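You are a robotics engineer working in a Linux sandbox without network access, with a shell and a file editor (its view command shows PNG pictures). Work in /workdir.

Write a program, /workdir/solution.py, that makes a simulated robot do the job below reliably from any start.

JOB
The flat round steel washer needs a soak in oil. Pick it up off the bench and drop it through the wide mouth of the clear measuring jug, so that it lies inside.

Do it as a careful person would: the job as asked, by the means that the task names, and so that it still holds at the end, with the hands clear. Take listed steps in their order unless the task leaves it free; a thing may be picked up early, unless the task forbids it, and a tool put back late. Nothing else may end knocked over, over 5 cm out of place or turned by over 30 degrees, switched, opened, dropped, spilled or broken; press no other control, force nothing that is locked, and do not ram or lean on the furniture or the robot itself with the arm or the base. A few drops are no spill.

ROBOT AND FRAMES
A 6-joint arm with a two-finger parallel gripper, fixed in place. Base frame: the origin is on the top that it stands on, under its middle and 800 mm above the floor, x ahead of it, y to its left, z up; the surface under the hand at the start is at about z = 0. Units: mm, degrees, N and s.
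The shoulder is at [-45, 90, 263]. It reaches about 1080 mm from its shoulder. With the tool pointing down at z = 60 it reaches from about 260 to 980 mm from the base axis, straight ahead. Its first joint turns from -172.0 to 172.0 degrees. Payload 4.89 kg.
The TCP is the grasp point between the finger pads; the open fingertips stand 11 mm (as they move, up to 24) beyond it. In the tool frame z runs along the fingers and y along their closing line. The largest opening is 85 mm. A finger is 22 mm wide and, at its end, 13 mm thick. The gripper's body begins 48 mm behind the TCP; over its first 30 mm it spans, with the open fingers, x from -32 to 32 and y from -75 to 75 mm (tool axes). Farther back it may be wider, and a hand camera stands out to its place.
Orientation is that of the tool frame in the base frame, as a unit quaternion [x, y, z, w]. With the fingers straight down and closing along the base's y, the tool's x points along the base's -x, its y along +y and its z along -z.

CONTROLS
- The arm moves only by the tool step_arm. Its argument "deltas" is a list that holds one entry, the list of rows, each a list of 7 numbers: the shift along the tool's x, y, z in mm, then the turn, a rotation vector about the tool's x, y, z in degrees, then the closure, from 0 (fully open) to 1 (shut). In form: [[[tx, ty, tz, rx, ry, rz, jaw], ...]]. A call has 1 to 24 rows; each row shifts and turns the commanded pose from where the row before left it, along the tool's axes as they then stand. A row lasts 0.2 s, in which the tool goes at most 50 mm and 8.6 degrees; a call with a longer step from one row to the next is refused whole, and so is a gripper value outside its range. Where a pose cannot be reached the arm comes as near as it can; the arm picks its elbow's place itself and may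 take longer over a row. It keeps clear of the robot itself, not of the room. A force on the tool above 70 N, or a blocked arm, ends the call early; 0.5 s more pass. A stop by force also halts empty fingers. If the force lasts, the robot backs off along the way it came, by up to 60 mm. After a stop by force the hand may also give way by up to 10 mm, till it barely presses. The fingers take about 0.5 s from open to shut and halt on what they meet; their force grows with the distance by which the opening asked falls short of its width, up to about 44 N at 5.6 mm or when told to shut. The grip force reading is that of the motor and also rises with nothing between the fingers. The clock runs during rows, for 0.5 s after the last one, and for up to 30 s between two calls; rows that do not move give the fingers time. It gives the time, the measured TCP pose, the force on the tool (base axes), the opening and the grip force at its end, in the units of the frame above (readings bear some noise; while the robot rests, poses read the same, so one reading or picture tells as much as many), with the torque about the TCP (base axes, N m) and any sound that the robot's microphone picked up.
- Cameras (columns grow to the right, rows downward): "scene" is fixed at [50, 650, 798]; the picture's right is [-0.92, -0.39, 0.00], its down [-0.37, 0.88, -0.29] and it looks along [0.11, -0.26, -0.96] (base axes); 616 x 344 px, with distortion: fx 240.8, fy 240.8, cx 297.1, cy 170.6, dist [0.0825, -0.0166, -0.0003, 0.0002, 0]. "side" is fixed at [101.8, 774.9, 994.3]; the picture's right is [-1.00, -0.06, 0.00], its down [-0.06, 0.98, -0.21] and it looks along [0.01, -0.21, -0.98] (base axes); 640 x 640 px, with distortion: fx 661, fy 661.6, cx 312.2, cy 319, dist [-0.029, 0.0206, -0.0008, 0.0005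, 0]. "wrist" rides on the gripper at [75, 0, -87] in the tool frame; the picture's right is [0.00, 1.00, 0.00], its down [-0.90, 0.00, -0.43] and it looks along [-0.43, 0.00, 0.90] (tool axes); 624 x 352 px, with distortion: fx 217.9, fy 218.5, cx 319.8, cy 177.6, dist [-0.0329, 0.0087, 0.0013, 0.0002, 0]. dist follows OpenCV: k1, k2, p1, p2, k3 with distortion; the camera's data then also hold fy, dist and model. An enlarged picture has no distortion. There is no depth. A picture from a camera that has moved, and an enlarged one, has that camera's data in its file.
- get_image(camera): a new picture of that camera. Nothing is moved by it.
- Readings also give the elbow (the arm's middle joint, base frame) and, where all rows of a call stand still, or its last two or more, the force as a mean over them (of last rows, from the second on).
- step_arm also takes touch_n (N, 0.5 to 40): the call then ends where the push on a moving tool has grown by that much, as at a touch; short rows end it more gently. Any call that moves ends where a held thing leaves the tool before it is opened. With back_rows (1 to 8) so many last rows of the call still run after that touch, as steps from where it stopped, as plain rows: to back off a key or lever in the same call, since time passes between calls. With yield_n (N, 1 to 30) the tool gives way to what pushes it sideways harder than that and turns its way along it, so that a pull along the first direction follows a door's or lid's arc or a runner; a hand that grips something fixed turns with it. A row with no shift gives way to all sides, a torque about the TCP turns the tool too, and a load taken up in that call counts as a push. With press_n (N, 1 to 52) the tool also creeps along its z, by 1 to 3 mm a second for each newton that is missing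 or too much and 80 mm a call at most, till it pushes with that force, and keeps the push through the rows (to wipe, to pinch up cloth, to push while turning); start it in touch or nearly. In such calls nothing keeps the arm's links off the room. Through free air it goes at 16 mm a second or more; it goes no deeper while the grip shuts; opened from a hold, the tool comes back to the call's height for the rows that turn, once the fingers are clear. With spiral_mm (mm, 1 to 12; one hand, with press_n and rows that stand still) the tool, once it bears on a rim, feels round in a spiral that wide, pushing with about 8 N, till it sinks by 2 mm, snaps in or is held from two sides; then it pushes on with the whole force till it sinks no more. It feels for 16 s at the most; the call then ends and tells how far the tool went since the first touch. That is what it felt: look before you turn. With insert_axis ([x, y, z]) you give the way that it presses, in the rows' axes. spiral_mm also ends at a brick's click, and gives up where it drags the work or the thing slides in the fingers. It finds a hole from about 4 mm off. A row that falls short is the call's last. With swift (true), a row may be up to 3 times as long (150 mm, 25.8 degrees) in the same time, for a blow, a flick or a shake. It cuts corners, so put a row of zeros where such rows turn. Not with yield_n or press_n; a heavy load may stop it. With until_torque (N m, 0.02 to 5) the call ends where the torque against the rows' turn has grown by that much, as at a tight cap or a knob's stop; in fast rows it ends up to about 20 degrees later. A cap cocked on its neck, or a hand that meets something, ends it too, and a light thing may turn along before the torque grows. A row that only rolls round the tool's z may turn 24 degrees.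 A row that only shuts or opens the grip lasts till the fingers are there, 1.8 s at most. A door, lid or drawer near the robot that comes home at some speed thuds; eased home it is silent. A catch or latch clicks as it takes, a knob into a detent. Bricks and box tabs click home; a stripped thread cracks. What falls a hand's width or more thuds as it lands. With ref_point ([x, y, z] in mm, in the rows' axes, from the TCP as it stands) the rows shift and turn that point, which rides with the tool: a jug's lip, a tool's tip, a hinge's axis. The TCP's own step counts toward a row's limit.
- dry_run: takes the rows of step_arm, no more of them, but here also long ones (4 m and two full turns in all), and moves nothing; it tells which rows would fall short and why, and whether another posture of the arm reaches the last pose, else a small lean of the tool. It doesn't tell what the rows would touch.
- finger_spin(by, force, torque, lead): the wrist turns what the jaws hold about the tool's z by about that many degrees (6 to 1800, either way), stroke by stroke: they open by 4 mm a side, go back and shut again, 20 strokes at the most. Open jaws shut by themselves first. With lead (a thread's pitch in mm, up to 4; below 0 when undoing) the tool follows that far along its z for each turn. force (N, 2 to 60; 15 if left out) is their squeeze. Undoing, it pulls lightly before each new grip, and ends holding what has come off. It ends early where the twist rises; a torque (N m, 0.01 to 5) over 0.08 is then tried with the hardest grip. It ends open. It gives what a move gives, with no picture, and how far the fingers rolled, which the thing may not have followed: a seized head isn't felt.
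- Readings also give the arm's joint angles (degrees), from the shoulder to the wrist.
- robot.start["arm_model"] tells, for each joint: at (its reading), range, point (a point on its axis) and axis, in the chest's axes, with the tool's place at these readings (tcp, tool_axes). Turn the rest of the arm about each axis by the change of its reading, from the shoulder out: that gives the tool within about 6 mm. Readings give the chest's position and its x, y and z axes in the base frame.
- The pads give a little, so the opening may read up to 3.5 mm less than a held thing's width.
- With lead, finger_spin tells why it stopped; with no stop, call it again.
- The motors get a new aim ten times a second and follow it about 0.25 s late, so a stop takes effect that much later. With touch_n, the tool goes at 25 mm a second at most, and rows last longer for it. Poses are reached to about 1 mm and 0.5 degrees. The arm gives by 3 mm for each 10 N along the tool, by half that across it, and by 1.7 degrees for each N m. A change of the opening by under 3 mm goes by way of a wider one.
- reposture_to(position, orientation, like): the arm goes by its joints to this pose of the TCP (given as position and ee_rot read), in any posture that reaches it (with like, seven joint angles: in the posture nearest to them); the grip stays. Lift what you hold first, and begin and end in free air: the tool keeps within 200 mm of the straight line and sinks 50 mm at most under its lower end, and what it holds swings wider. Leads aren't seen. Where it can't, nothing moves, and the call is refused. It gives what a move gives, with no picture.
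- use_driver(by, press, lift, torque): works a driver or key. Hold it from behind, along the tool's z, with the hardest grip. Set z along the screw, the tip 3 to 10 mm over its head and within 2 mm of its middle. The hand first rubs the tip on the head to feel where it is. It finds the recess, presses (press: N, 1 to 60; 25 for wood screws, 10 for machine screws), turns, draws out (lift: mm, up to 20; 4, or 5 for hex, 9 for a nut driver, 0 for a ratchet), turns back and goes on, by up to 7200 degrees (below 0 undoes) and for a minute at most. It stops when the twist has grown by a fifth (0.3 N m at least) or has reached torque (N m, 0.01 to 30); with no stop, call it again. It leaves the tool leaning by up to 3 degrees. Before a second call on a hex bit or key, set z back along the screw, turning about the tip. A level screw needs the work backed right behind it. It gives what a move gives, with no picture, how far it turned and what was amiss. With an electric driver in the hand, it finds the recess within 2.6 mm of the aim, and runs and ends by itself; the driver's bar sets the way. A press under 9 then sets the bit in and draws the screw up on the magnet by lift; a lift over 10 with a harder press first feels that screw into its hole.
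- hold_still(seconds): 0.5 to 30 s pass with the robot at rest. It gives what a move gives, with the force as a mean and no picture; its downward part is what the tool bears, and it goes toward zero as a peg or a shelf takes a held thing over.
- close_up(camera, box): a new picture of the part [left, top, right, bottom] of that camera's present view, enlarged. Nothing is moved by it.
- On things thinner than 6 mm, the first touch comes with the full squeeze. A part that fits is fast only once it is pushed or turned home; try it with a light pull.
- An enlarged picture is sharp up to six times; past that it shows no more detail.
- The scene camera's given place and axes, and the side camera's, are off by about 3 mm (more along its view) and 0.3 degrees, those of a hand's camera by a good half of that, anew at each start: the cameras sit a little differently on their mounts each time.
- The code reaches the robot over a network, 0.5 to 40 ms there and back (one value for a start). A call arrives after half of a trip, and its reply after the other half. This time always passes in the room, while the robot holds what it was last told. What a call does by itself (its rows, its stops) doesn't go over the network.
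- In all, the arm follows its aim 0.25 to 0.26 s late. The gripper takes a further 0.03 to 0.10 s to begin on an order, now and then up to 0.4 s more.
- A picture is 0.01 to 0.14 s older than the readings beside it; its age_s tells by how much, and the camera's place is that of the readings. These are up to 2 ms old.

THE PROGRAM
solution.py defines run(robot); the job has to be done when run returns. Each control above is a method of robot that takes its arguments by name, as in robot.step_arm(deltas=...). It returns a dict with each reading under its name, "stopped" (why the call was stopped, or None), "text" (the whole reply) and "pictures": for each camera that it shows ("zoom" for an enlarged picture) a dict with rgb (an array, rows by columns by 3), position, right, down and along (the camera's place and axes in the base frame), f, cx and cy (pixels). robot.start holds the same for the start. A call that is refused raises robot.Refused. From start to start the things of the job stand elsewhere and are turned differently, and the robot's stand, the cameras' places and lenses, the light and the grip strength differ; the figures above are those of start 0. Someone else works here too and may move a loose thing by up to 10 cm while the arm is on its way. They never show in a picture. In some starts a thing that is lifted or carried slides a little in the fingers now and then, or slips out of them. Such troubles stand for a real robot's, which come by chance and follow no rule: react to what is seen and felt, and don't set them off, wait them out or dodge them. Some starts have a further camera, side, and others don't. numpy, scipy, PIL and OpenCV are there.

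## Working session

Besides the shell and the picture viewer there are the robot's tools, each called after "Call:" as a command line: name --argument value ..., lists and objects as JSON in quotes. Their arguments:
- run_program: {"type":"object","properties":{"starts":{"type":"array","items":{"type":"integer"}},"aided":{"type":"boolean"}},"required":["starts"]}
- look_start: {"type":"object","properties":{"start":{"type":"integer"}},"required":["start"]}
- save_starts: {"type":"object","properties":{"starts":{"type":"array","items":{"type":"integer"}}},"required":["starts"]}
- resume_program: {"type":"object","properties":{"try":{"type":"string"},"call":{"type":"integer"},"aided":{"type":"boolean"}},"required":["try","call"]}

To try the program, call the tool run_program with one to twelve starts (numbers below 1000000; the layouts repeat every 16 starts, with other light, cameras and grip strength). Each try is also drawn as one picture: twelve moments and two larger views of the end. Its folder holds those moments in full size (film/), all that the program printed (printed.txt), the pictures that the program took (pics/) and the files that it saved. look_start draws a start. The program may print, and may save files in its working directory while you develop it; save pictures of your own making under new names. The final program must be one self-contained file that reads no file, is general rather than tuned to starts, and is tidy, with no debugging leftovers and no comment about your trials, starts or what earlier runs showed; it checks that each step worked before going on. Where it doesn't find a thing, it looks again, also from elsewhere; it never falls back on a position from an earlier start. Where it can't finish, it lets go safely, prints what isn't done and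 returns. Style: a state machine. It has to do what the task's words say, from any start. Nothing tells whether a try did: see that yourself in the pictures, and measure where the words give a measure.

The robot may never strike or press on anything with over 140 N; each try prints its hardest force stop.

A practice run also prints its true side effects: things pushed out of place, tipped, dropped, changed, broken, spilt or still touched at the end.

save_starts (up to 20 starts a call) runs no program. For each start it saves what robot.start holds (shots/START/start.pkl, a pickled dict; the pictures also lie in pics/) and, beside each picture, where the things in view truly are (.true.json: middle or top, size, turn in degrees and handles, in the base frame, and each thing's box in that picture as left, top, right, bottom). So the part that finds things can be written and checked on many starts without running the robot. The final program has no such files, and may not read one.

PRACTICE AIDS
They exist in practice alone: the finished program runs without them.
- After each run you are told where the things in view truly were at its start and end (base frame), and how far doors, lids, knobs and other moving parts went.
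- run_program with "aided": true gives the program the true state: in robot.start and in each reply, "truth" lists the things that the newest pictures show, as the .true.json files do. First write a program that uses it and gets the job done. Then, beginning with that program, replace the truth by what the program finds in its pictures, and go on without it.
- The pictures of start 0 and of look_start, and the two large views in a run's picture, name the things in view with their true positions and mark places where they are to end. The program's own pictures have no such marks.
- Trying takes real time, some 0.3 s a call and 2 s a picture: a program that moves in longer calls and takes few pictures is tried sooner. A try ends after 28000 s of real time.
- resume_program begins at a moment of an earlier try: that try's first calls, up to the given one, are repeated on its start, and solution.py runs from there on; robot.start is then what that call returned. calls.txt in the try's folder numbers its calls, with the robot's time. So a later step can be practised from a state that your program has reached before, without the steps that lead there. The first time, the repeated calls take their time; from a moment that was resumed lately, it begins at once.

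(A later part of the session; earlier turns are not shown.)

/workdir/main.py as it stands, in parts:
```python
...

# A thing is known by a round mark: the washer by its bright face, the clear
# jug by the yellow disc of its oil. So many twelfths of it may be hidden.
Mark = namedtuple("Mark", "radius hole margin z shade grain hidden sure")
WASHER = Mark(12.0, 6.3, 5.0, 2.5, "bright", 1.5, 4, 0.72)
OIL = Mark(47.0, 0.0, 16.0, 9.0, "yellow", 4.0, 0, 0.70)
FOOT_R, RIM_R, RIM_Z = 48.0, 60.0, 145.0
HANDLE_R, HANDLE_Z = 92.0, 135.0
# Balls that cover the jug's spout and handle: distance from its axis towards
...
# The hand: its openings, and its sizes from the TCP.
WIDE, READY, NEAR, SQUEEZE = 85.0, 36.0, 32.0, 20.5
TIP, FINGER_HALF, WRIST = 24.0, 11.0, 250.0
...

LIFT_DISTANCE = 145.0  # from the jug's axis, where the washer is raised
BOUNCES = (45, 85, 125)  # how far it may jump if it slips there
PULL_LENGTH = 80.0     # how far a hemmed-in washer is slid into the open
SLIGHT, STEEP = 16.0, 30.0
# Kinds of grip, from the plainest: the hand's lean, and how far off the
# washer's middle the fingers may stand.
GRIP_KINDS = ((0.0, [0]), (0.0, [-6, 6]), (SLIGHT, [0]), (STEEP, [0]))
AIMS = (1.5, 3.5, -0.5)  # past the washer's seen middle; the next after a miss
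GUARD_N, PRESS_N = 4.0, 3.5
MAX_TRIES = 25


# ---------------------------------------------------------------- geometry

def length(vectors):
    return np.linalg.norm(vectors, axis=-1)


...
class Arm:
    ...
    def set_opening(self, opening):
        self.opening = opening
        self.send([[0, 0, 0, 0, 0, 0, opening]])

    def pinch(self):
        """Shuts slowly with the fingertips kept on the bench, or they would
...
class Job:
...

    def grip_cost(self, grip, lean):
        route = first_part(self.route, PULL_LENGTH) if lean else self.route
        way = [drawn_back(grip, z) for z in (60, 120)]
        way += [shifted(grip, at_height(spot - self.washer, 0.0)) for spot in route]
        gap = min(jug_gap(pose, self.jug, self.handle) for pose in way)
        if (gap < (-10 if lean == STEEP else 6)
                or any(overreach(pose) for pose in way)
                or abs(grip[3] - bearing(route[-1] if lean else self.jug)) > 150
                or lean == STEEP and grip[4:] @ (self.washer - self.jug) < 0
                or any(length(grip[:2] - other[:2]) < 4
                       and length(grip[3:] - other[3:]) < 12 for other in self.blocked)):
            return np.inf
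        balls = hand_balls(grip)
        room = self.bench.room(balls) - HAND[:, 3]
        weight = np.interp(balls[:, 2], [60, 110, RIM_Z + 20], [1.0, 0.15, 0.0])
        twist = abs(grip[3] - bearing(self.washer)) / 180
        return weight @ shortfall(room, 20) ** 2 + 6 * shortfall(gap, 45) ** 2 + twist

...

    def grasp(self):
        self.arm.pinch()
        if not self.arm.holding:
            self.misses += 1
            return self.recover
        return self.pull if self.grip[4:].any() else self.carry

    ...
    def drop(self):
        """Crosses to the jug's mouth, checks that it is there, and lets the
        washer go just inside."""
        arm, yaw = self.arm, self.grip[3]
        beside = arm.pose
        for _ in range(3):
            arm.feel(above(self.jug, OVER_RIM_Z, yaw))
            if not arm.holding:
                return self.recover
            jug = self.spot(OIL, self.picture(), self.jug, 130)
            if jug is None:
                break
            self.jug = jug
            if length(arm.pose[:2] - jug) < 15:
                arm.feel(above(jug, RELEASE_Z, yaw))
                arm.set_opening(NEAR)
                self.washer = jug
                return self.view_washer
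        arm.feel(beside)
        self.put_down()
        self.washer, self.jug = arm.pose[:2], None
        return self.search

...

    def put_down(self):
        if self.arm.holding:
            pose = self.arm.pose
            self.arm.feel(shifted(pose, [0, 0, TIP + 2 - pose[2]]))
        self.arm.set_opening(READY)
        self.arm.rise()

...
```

```bash
cd /workdir && python3 brief.py 'runs/035_*'; cat stand.py; cat exp20.py; cat t12.py
```

```text
== runs/035_start100
searcht0 J[721,490] W[359,489] 
 G [358,490,24,113,0,-0] end [579,499] STOP[357,493,24][-0,-0,1] the held thin grasp w23.6 f8.8 carry>dro drop>vie(thud) W[722,491]>finish
== runs/035_start101
searcht0 J[745,521] W[369,521] 
 G [370,520,24,-45,-0,0] end [599,501] grasp w20.4 f0.7 W[331,482] 
 G [333,480,24,-44,-0,0] end [601,482] grasp w23.9 f11.3 carry>dro drop>vie(thud) W[742,522]>finish
== runs/035_start102
searcht0 J[315,808] W[34,851] 
 G [34,852,24,107,0,-0] end [174,818] STOP[33,852,23][0,0,-0] the held thin grasp w23.3 f9.1 STOP[132,817,58][1,-0,0] the held thin carry>rec W[119,816] 
 G [120,817,24,81,-0,-0] end [169,828] grasp w23.4 f8.7 carry>dro drop>vie(thud) W[320,808]>finish
== runs/035_start103
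searcht0 J[165,796] W[-11,719] 
 G [-11,721,24,90,0,-0] end [58,699] reach>view_w W[59,691] 
 G [59,692,24,85,-0,-0] end [59,691] grasp w22.9 f9.9 carry>dro drop>vie(thud) W[169,798]>finish
== runs/035_start104
searcht0 J[217,707] W[149,862] 
 G [150,863,24,60,-0,-0] end [119,817] grasp w23.2 f9.8 carry>dro STOP[220,706,140][-0,0,0] the held thinthud drop>vie W[218,705]>finish
== runs/035_start105
searcht0 J[279,663] W[81,657] 
 G [82,659,24,63,-0,-0] end [151,737] grasp w19.2 f0.5 W[132,699] 
 G [129,698,24,9,-0,-0] end [162,753] grasp w23.6 f9.5 carry>dro drop>vie(thud) W[285,664]>finish
== runs/035_start106
searcht0 J[153,905] W[-1,430] 
 G [-2,431,24,120,0,-0] end [88,770] grasp w23.4 f11.4 carry>dro drop>vie(thud) W[152,910]>finish
== runs/035_start107
searcht0 J[204,798] W[103,521] 
 G [104,521,24,-1,-0,0] end [63,751] grasp w24.2 f10.6 STOP[63,750,184][-0,-0,-0] the held thinthud carry>rec W[116,698] 
 G [116,699,24,90,0,-0] end [56,778] grasp w23.6 f10.0 STOP[57,780,108][0,-0,0] the held thin carry>rec W[38,774] 
 G [38,776,24,87,-0,-0] end [58,774] grasp w23.3 f10.2 STOP[40,776,57][0,-0,-0] the held thin carry>rec W[36,773] 
 G [36,775,24,87,-0,-0] end [56,783] grasp w23.2 f7.6 STOP[55,784,178][-0,-0,-0] the held thinthud carry>rec W[36,613] 
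 G [36,614,24,76,-0,-0] end [66,743] grasp w24.1 f9.9 carry>dro drop>vie(thud) W[205,800]>finish


# ---- harness (development only): set the washer on its rim
def stand_up(job, say, attempts=12):
    arm, robot = job.arm, job.robot
    def truth(): return [t for t in robot.get_image(camera='wrist')['truth'] if t['name'] == 'washer'][0]
    def pose_at(spot, z, yaw, lean, corner):
        pose = np.array([0., 0, 0, yaw, *(-lean * heading(yaw))])
        return shifted(pose, np.array([*spot, z]) - turn_of(pose).apply([corner, 0, TIP]))
    home = job.washer.copy(); w = home; rng = np.random.default_rng(len(job.bench.views))
    for i in range(attempts):
        arm.travel(above(w, OVER_RIM_Z), READY); t = truth(); w = np.array(t['centre'][:2]); say('washer', t['centre'], t['tilt'], t['yaw'])
        if 70 < t['tilt'] < 110: return w
        yaw = bearing(w) + rng.uniform(-25, 25); A, B = -50, 40
        arm.move(pose_at(w, 120, yaw, A, -11), step=15); arm.feel(pose_at(w, 8, yaw, A, -11)); arm.move(pose_at(w, -8, yaw, A, -11), step=1.5, touch_n=3.)
        z = (arm.pose[:3] + turn_of(arm.pose).apply([-11, 0, TIP]))[2]; arm.pinch(); say('  corner z %.1f' % z, arm.reading['grip_width'])
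        if arm.holding:
            arm.move(pose_at(w, 40, yaw, A, -11), step=8)
            arm.move(*(pose_at(home, 40, yaw, a, -11) for a in np.linspace(A, B, 7)), step=8)
            arm.move(pose_at(home, 8, yaw, B, -11), step=1.5, touch_n=2.); say('  set', arm.holding, (arm.pose[:3] + turn_of(arm.pose).apply([-11, 0, TIP]))[2].round(1))
            if arm.holding: w = home
            arm.send([[0] * 6 + [g] for g in np.linspace(22, 30, 10)])
        arm.set_opening(READY); arm.move(shifted(arm.pose, [0, 0, 100]), step=10)

def run(robot):
    job = Job(robot); out = open('events.txt', 'w')
    say = lambda *a: print(*a, file=out, flush=True)
    job.search(); job.view_jug(); job.view_washer()
    w = stand_up(job, say)
    if w is not None:
        import pickle; P = []
        for off in ([0, 0], [60, 30], [-50, -80]):
            for tw in (0, 120, -120):
                job.arm.travel(above(w + off, LOOK_Z, bearing(w) + tw)); P.append(dict(job.picture()))
        pickle.dump((P, w, job.bench.views), open('stand.pkl', 'wb'))
import pickle,glob,numpy as np,cv2,main as M
from t5 import load
P,w,views=pickle.load(open('runs/034_start14/stand.pkl','rb')); b=M.Bench(); b.views=views
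cases=[(p,w,b) for p in P]
v2=pickle.load(open('runs/031_start38/plan2.pkl','rb'))[0]
for n in (48,52,54,58):
    p=load('runs/031_start38/pics/%03d_wrist.png'%n); b2=M.Bench(); b2.views=list(v2); b2.add(p,[(M.WASHER,np.array([140.,514]))]); cases.append((p,np.array([160.,514]),b2))
ims=[]
for p,w,b in cases:
    u,v,z=M.project(p,M.at_height(w,12)); ims.append(cv2.resize(cv2.getRectSubPix(np.ascontiguousarray(p['rgb'][...,::-1]),(40,40),(float(u),float(v))),None,fx=3.5,fy=3.5,interpolation=cv2.INTER_CUBIC))
cv2.imwrite('v/a.png',np.hstack(ims))
neg=[]
for f in sorted(glob.glob('runs/025_*/plan2.pkl'))+sorted(glob.glob('runs/031_*/plan2.pkl')):
    views,route,grip,w,j=pickle.load(open(f,'rb')); b=M.Bench(); b.views=views
    neg+=[(p,w,b,route[-1],f[5:16]) for p,_ in views]
for rad,mar in ((3,7),(3,10),(4,9)):
    G=M.Mark(rad,0,mar,23,'bright',1.,0,.5); pos=[]
    for p,w,b in cases:
        h=[(s,pl) for s,pl in M.find_marks(p,G,w,30,1.)]
        pos.append('%.2f/%.0f/r%.0f'%(h[0][0],M.length(h[0][1]-w),b.room(M.at_height([h[0][1]],0))[0]) if h else '-')
    N=[]
    for p,w,b,c,n in neg:
        N+=[(round(float(s),2),n,pl.round().tolist(),int(b.room(M.at_height([pl],0))[0])) for s,pl in M.find_marks(p,G,c,200,1.) if M.length(pl-w)>25 and b.room(M.at_height([pl],0))[0]>5]
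    print(rad,mar,*pos); print('   neg',len(neg),len(N),sorted(N)[::-1][:7])
```

View /workdir/runs/035_start107/film.png

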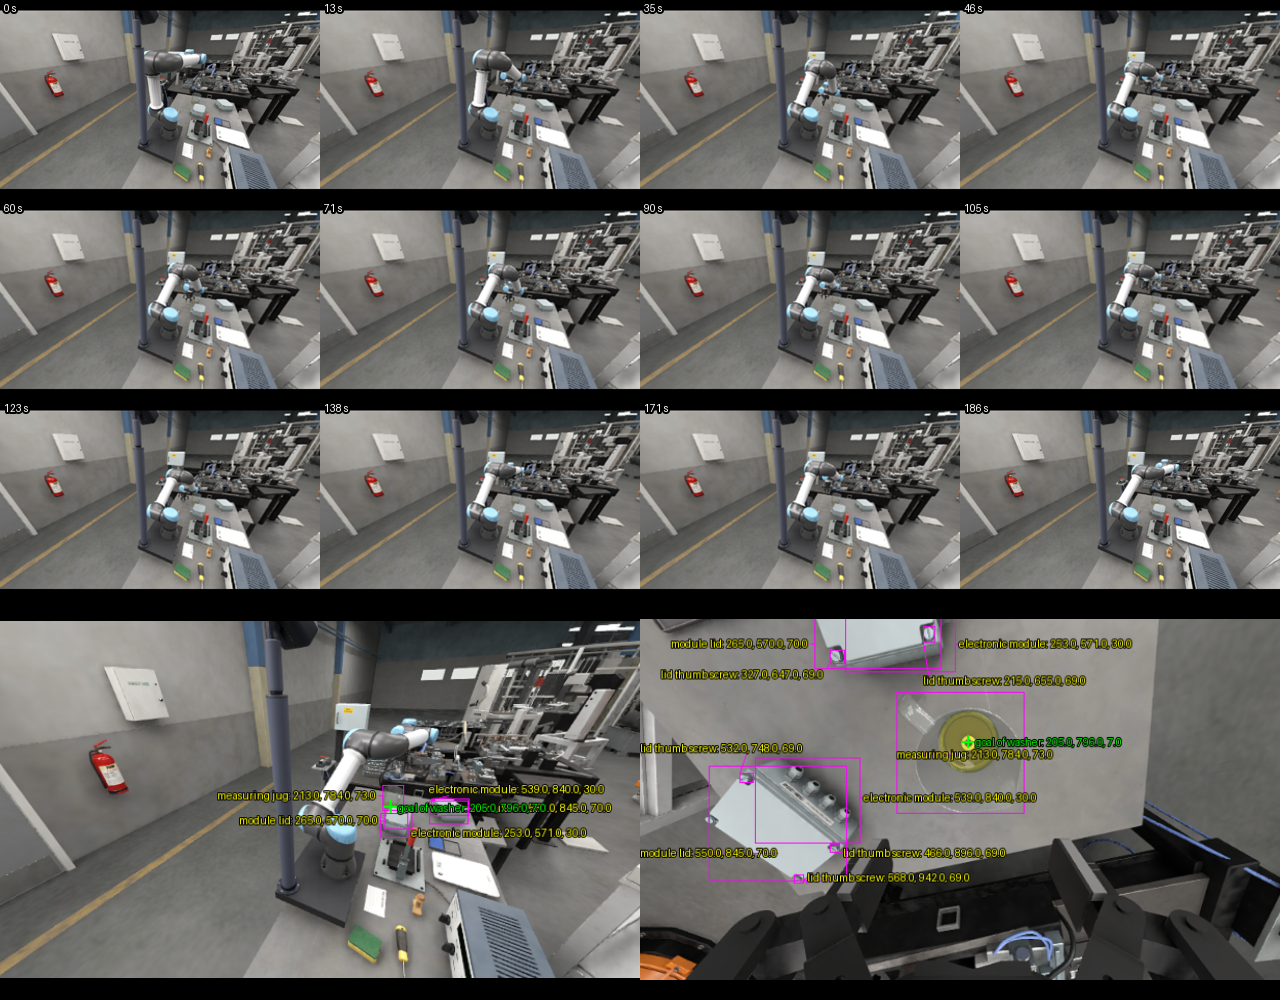

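```bash
cd /workdir && for s in 101 105; do echo == $s; sed -n 1,40p runs/035_start$s/log.txt | cut -c1-220; ls runs/035_start$s/pics | grep png | tr '\n' ' '; done; sed -n 1,40p runs/035_start101/calls.txt | cut -c1-200
```

```text
== 101
    cams ['scene', 'wrist', 'side']
    yellow 850 []
    bright 850 [(0.91, [369.1, 518.5]), (0.5, [582.1, 922.0])]
    bright 12.0 [(0.89, [370.1, 519.5])]
    yellow 850 [(0.74, [739.6, 530.5]), (0.51, [-724.4, 222.5]), (0.47, [-364.4, 582.5])]
    yellow 47.0 [(0.71, [740.2, 529.9])]
search->view_jug t0 pose[33.0, 597.2, 369.8, 0.0, 0.0, 0.0] w85.1 f0.0 washer[370.1, 519.5] jug[740.2, 529.9] 
    yellow 150 [(0.89, [747.2, 520.9])]
    yellow 47.0 [(0.87, [745.2, 521.5])]
view_jug->view_washer t10 pose[557.3, 522.3, 260.8, 43.1, 0.1, 0.3] w85.1 f0.0 washer[370.1, 519.5] jug[745.2, 521.5] 
    bright 250 [(0.91, [370.1, 521.0])]
    bright 12.0 [(0.95, [369.6, 521.0])]
    yellow 130 [(0.79, [744.2, 516.5])]
    yellow 47.0 [(0.74, [743.6, 518.5])]
view_washer->plan t12 pose[369.7, 519.3, 259.4, 54.3, 0.1, -0.1] w85.1 f0.1 washer[369.6, 521.0] jug[745.2, 521.5] 
plan->reach t12 pose[369.7, 519.3, 259.4, 54.3, 0.1, -0.1] w85.1 f0.1 washer[369.6, 521.0] jug[745.2, 521.5] 
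   grip [370.6, 520.0, 24.0, -45.3, -0.0, 0.0] end [599.6, 501.0] n 14
    bright 120 [(0.91, [369.1, 522.0])]
    bright 12.0 [(0.91, [368.6, 522.5])]
   stop [368.9, 521.1, 22.9] [-0.7, -1.0, 1.0] stopped in row 7: the force on t 
reach->grasp t27 pose[368.9, 521.1, 22.9, -45.2, 0.0, 0.0] w35.4 f0.0 washer[368.6, 522.5] jug[745.2, 521.5] 
grasp->recover t32 pose[369.3, 521.7, 24.1, -45.2, 0.0, 0.0] w20.4 f0.7 washer[368.6, 522.5] jug[745.2, 521.5] 
recover->view_washer t33 pose[369.3, 521.5, 22.9, -45.2, 0.0, 0.0] w36.5 f0.0 washer[368.6, 522.5] jug[745.2, 521.5] 
    bright 250 [(0.96, [331.1, 482.0])]
    bright 12.0 [(0.95, [331.1, 482.5])]
    yellow 130 [(0.79, [744.2, 516.5])]
    yellow 47.0 [(0.76, [743.6, 519.9])]
view_washer->plan t41 pose[330.0, 483.4, 260.8, 55.5, -0.4, 0.0] w85.4 f0.1 washer[331.1, 482.5] jug[745.2, 521.5] 
plan->reach t41 pose[330.0, 483.4, 260.8, 55.5, -0.4, 0.0] w85.4 f0.1 washer[331.1, 482.5] jug[745.2, 521.5] 
   grip [333.6, 480.1, 24.0, -44.5, -0.0, 0.0] end [601.1, 482.5] n 17
    bright 120 [(0.89, [329.1, 483.5])]
    bright 12.0 [(0.91, [330.1, 484.5])]
   stop [332.5, 481.8, 23.0] [-0.1, -0.8, 0.7] stopped in row 9: the force on t 
reach->grasp t57 pose[332.5, 481.8, 23.0, -44.5, 0.0, 0.1] w35.6 f0.0 washer[330.1, 484.5] jug[745.2, 521.5] 
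grasp->carry t61 pose[333.5, 482.4, 24.2, -44.2, 0.0, 0.0] w23.9 f11.3 washer[330.1, 484.5] jug[745.2, 521.5] 
carry->drop t78 pose[600.8, 485.0, 186.5, -44.7, -0.2, -0.2] w23.3 f10.0 washer[330.1, 484.5] jug[745.2, 521.5] 
    yellow 130 [(0.96, [744.2, 520.5])]
    yellow 47.0 [(0.93, [744.9, 521.2])]
drop->view_washer t89 pose[744.5, 521.1, 140.2, -44.6, -1.6, -0.8] w32.2 f0.1 washer[744.9, 521.2] jug[744.9, 521.2] thud
    bright 250 [(0.79, [741.9, 521.2]), (0.48, [960.9, 621.7])]
000_scene.png 000_side.png 000_wrist.png 001_wrist.png 002_zoom.png 003_side.png 004_zoom.png 008_wrist.png 009_zoom.png 011_wrist.png 014_wrist.png 015_zoom.png 016_zoom.png 023_wrist.png 024_zoom.png 034_wrist.png 035_zoom.png 036_zoom.png 038_wrist.png 045_wrist.png 046_zoom.png 063_wrist.png 064_zoom.png 071_wrist.png 072_zoom.png 074_zoom.png == 105
    cams ['scene', 'wrist', 'side']
    yellow 850 [(0.87, [279.3, 666.8])]
    yellow 47.0 [(0.85, [280.0, 668.8])]
    bright 850 [(0.97, [78.3, 660.8]), (0.54, [381.3, -74.2]), (0.48, [411.3, -162.7])]
    bright 12.0 [(0.95, [78.8, 661.3])]
search->view_jug t0 pose[222.4, 574.6, 361.7, 0.0, 0.0, 0.0] w85.2 f0.1 washer[78.8, 661.3] jug[280.0, 668.8] 
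    yellow 150 [(0.91, [279.0, 663.8])]
    yellow 47.0 [(0.9, [279.6, 663.1])]
view_jug->view_washer t5 pose[279.3, 669.4, 260.1, 67.6, -0.2, -0.1] w85.2 f0.0 washer[78.8, 661.3] jug[279.6, 663.1] 
    bright 250 [(0.97, [81.8, 656.8])]
    bright 12.0 [(0.96, [81.3, 657.8])]
    yellow 130 [(0.82, [278.6, 662.1])]
    yellow 47.0 [(0.78, [276.6, 661.4])]
view_washer->plan t7 pose[78.6, 660.7, 261.0, 83.2, 0.2, -0.2] w85.2 f0.0 washer[81.3, 657.8] jug[279.6, 663.1] 
plan->reach t7 pose[78.6, 660.7, 261.0, 83.2, 0.2, -0.2] w85.2 f0.0 washer[81.3, 657.8] jug[279.6, 663.1] 
   grip [82.0, 659.1, 24.0, 63.0, -0.0, -0.0] end [151.3, 737.8] n 8
    bright 120 [(0.94, [80.8, 657.3])]
    bright 12.0 [(0.92, [80.8, 658.3])]
   stop [81.1, 659.6, 22.9] [0.5, 0.5, 0.1] stopped in row 8: the force on t 
reach->grasp t21 pose[81.1, 659.6, 22.9, 63.2, 0.0, 0.0] w36.4 f0.0 washer[80.8, 658.3] jug[279.6, 663.1] 
grasp->recover t25 pose[80.9, 659.5, 24.0, 63.2, 0.0, 0.0] w19.2 f0.5 washer[80.8, 658.3] jug[279.6, 663.1] 
recover->view_washer t26 pose[81.0, 659.4, 22.8, 63.2, 0.0, 0.0] w36.6 f0.2 washer[80.8, 658.3] jug[279.6, 663.1] 
    bright 250 [(0.96, [133.3, 698.8])]
    bright 12.0 [(0.94, [132.3, 699.3])]
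    yellow 130 [(0.82, [278.6, 662.1])]
    yellow 47.0 [(0.78, [276.6, 661.4])]
view_washer->plan t32 pose[133.4, 699.5, 259.8, 79.3, 0.2, 0.3] w85.2 f0.1 washer[132.3, 699.3] jug[279.6, 663.1] 
plan->reach t32 pose[133.4, 699.5, 259.8, 79.3, 0.2, 0.3] w85.2 f0.1 washer[132.3, 699.3] jug[279.6, 663.1] 
   grip [129.8, 698.9, 24.0, 9.3, -0.0, -0.0] end [162.3, 753.1] n 6
    bright 120 [(0.9, [130.3, 701.8])]
    bright 12.0 [(0.89, [129.8, 702.8])]
   stop [127.6, 702.7, 23.1] [0.6, 0.3, 1.0] stopped in row 9: the force on t 
reach->grasp t47 pose[127.6, 702.7, 23.1, 9.2, 0.2, 0.0] w36.1 f0.0 washer[129.8, 702.8] jug[279.6, 663.1] 
grasp->carry t51 pose[127.2, 702.8, 23.9, 9.5, 0.0, 0.0] w23.6 f9.5 washer[129.8, 702.8] jug[279.6, 663.1] 
carry->drop t59 pose[162.6, 754.0, 185.5, 9.5, 0.0, 0.0] w23.6 f9.3 washer[129.8, 702.8] jug[279.6, 663.1] 
    yellow 130 [(0.96, [278.6, 666.1])]
    yellow 47.0 [(0.94, [279.3, 666.8])]
drop->view_washer t70 pose[279.8, 667.0, 139.0, 9.5, 0.0, 0.0] w31.9 f0.1 washer[279.3, 666.8] jug[279.3, 666.8] thud
    bright 250 [(0.83, [285.3, 663.8]), (0.46, [259.8, 678.8]), (0.45, [192.3, 707.3])]
    bright 12.0 [(0.96, [285.3, 664.3])]
000_scene.png 000_side.png 000_wrist.png 001_wrist.png 002_zoom.png 003_zoom.png 007_wrist.png 008_zoom.png 010_wrist.png 011_zoom.png 012_zoom.png 019_wrist.png 020_zoom.png 031_wrist.png 032_zoom.png 033_zoom.png 035_wrist.png 042_wrist.png 043_zoom.png 056_wrist.png 057_zoom.png 064_wrist.png 065_zoom.png 066_zoom.png 1 0.1 s get_image
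2 1.4 s close_up
3 1.6 s get_image
4 1.9 s close_up
5 6.8 s step_arm
6 8.2 s step_arm
7 8.2 s get_image
8 8.2 s close_up
9 10.1 s step_arm
10 10.1 s get_image
11 12.0 s step_arm
12 12.0 s get_image
13 12.1 s close_up
14 12.3 s close_up
15 15.9 s step_arm
16 17.1 s step_arm
17 22.4 s step_arm
18 23.3 s step_arm
19 23.3 s get_image
20 23.4 s close_up
21 25.2 s step_arm
22 27.2 s step_arm
23 32.5 s step_arm
24 33.4 s step_arm
25 35.7 s step_arm
26 36.8 s step_arm
27 40.0 s step_arm
28 40.0 s get_image
29 40.1 s close_up
30 40.3 s close_up
31 41.3 s step_arm
32 41.4 s get_image
33 45.1 s step_arm
34 46.2 s step_arm
35 51.5 s step_arm
36 52.4 s step_arm
37 52.5 s get_image
38 52.5 s close_up
39 54.4 s step_arm
40 56.6 s step_arm
```

```bash
cd /workdir && sed -n 14,22p runs/035_start105/calls.txt && cp main.py solution_safe.py && cat > solution.py <<'E'
def run(robot):
    r = robot.get_image(camera='wrist')
    print(r.get('position'), [(t['name'], t['centre']) for t in r['truth'] if t['name'] == 'washer'])
E
```

```text
14 15.5 s step_arm
15 16.4 s step_arm
16 16.4 s get_image
17 16.5 s close_up
18 18.4 s step_arm
19 20.6 s step_arm
20 25.0 s step_arm
21 25.9 s step_arm
22 28.2 s step_arm
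```

Call:
resume_program --try "035_start101" --call 22 --aided true

```text
start 101: the program ran to its end; ended at 27 s after 1 calls; force stops 0; side effects: none; picture: runs/036_start101/film.png
truly, at the start (base frame, mm): washer middle [370.0, 524.0, 1.0], turned 47.0 degrees; measuring jug middle [744.0, 539.0, 73.0], turned 89.0 degrees
truly, at the end (base frame, mm): washer middle [331.0, 486.0, 1.0], turned 42.0 degrees; measuring jug middle [744.0, 539.0, 73.0], turned 89.0 degrees; bolt middle [380.0, 327.0, 9.0], turned -135.0 degrees; left bench drawer middle [368.0, 339.0, -125.0], slid to 0.0 (shut 0.0, open 360.0); lid thumb screw middle [544.0, 311.0, 69.0], turned -139.0 degrees; lid thumb screw middle [422.0, 205.0, 69.0], turned -139.0 degrees; electronic module middle [512.0, 225.0, 30.0], turned -139.0 degrees; module lid middle [520.0, 216.0, 70.0], turned -139.0 degrees; lid thumb screw middle [618.0, 227.0, 69.0], turned -139.0 degrees; lid thumb screw middle [495.0, 120.0, 69.0], turned -139.0 degrees
truly, parts that move: left bench drawer slides from 0 (shut) to 360 (open) mm: 0 at the start, 0 to 0 on the way, 0 at the end
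None [('washer', [331.0, 486.0, 1.0])]
```

```bash
cd /workdir && rm -f solution_safe.py && python3 - <<'E'
s = open('main.py').read()
def rep(a, b):
    global s
    assert s.count(a) == 1, (a, s.count(a))
    s = s.replace(a, b)

rep('''# A thing is known by a round mark: the washer by its bright face, the clear
# jug by the yellow disc of its oil. So many twelfths of it may be hidden.
''', '''# A thing is known by a round mark: the washer by its bright face, the clear
# jug by the yellow disc of its oil. The mark is sought at height z, in steps
# of "grain", and is taken if its likeness is over "sure" once so many
# "hidden" twelfths of it are left out.
''')
rep('''FOOT_R, RIM_R, RIM_Z = 48.0, 60.0, 145.0
HANDLE_R''', '''
# The jug's sizes.
FOOT_R, RIM_R, RIM_Z = 48.0, 60.0, 145.0
HANDLE_R''')
rep('WIDE, READY, NEAR, SQUEEZE', 'WIDE, READY, LOOSE, SQUEEZE')
rep('arm.set_opening(NEAR)', 'arm.set_opening(LOOSE)')
rep('''LIFT_DISTANCE = 145.0  # from the jug's axis, where the washer is raised
BOUNCES = (45, 85, 125)  # how far it may jump if it slips there
PULL_LENGTH = 80.0     # how far a hemmed-in washer is slid into the open
SLIGHT, STEEP = 16.0, 30.0
# Kinds of grip, from the plainest: the hand's lean, and how far off the
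# washer's middle the fingers may stand.
GRIP_KINDS = ((0.0, [0]), (0.0, [-6, 6]), (SLIGHT, [0]), (STEEP, [0]))
AIMS = (1.5, 3.5, -0.5)  # past the washer's seen middle; the next after a miss
GUARD_N, PRESS_N = 4.0, 3.5
MAX_TRIES = 25
''', '''# Kinds of grip, from the plainest: the hand's lean, and how far off the
# washer's middle the fingers may stand.
SLIGHT, STEEP = 16.0, 30.0
GRIP_KINDS = ((0.0, [0]), (0.0, [-6, 6]), (SLIGHT, [0]), (STEEP, [0]))

AIMS = (1.5, 3.5, -0.5)  # past the washer's seen middle; the next after a miss
PULL_LENGTH = 80.0       # how far a hemmed-in washer is slid into the open
LIFT_DISTANCE = 145.0    # from the jug's axis, where the washer is raised
BOUNCES = (45, 85, 125)  # how far it may jump if it slips there
GUARD_N = 4.0            # the touch that halts a careful move
PRESS_N = 3.5            # the push that keeps the fingertips on the bench
MAX_TRIES = 25
''')
rep('''    def grip_cost(self, grip, lean):
        route''', '''    def grip_cost(self, grip, lean):
        """How cramped a grip is; endless if the jug or the arm's reach rules
        it out, or if it has met something before."""
        route''')
rep('''    def grasp(self):
        self.arm.pinch()''', '''    def grasp(self):
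        """Pinches the washer's rim; the opening tells whether it is held."""
        self.arm.pinch()''')
rep('''    def put_down(self):
        if''', '''    def put_down(self):
        """Sets a held washer down gently, and draws the open hand back."""
        if''')
open('main.py', 'w').write(s)
E
cp main.py main_v5.py; cp main.py solution.py; python3 -m pyflakes solution.py 2>&1 | head; awk '{ if (length($0)>m) m=length($0) } END {print "longest line", m}' solution.py; python3 - <<'E'
import ast,re,collections
s=open('/workdir/solution.py').read(); t=ast.parse(s)
c=collections.Counter(re.findall(r'[A-Za-z_]\w*',s))
names=[n.name for n in ast.walk(t) if isinstance(n,(ast.FunctionDef,ast.ClassDef))]+[n.id for n in ast.walk(t) if isinstance(n,ast.Name) and isinstance(n.ctx,ast.Store)]
print('used once:',sorted({n for n in names if c[n]==1}))
print(re.findall(r'open\(|truth|pickle|print\(',s))
E
sed -n 1,66p solution.py; md5sum solution.py
```

```text
python3.13: No module named pyflakes
longest line 90
used once: []
['print(', 'print(']
"""Pick the steel washer off the bench and drop it into the jug of oil.

Lengths are in mm and angles in degrees, in the robot's base frame. A pose is
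[x, y, z, yaw, lean x, lean y]: the TCP, the hand's turn about its own axis,
and the way and the angle by which the hand leans from upright.
"""
from collections import namedtuple

import cv2
import numpy as np
from scipy import ndimage, sparse, spatial
from scipy.spatial.transform import Rotation

# A thing is known by a round mark: the washer by its bright face, the clear
# jug by the yellow disc of its oil. The mark is sought at height z, in steps
# of "grain", and is taken if its likeness is over "sure" once so many
# "hidden" twelfths of it are left out.
Mark = namedtuple("Mark", "radius hole margin z shade grain hidden sure")
WASHER = Mark(12.0, 6.3, 5.0, 2.5, "bright", 1.5, 4, 0.72)
OIL = Mark(47.0, 0.0, 16.0, 9.0, "yellow", 4.0, 0, 0.70)

# The jug's sizes.
FOOT_R, RIM_R, RIM_Z = 48.0, 60.0, 145.0
HANDLE_R, HANDLE_Z = 92.0, 135.0
# Balls that cover the jug's spout and handle: distance from its axis towards
# the handle, height, and radius.
JUG_PARTS = np.array([[-60, 135, 13], [75, HANDLE_Z, 12]]
                     + [[HANDLE_R, z, 12] for z in range(40, 140, 15)], float)

# The hand: its openings, and its sizes from the TCP.
WIDE, READY, LOOSE, SQUEEZE = 85.0, 36.0, 32.0, 20.5
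TIP, FINGER_HALF, WRIST = 24.0, 11.0, 250.0
# Balls that cover it: x, y, z in the tool frame, and radius.
HAND = np.array(
    [[x, side * y, z, r] for side in (-1, 1) for x, y, z, r in (
        (0, 22, 13, 11), (0, 28, -8, 14), (-8, 36, -32, 13), (8, 36, -32, 13),
        (-19, 0, -60, 14), (19, 0, -60, 14), (-16, 36, -60, 16),
        (16, 36, -60, 16), (0, 16, -105, 38), (0, 0, -150, 45),
        (-36, 14, -88, 17), (-36, 14, -116, 17), (55, 12, -95, 22),
        (82, 12, -90, 22))], float)

# How near to the base and how far from it the wrist can go, by the TCP's height.
REACH_Z = (60, 185, 260, 420)
REACH_IN = (355, 360, 390, 430)
REACH_OUT = (912, 898, 875, 808)

# Heights of the TCP.
SWEEP_Z, LOOK_Z, OVER_RIM_Z, RELEASE_Z = 420.0, 260.0, 186.0, 140.0
HIGH_CARRY_Z, LOW_CARRY_Z = 125.0, 59.0

# Kinds of grip, from the plainest: the hand's lean, and how far off the
# washer's middle the fingers may stand.
SLIGHT, STEEP = 16.0, 30.0
GRIP_KINDS = ((0.0, [0]), (0.0, [-6, 6]), (SLIGHT, [0]), (STEEP, [0]))

AIMS = (1.5, 3.5, -0.5)  # past the washer's seen middle; the next after a miss
PULL_LENGTH = 80.0       # how far a hemmed-in washer is slid into the open
LIFT_DISTANCE = 145.0    # from the jug's axis, where the washer is raised
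BOUNCES = (45, 85, 125)  # how far it may jump if it slips there
GUARD_N = 4.0            # the touch that halts a careful move
PRESS_N = 3.5            # the push that keeps the fingertips on the bench
MAX_TRIES = 25


# ---------------------------------------------------------------- geometry

11b848e72518e7e7db3e9b931ec0f35f  solution.py
```

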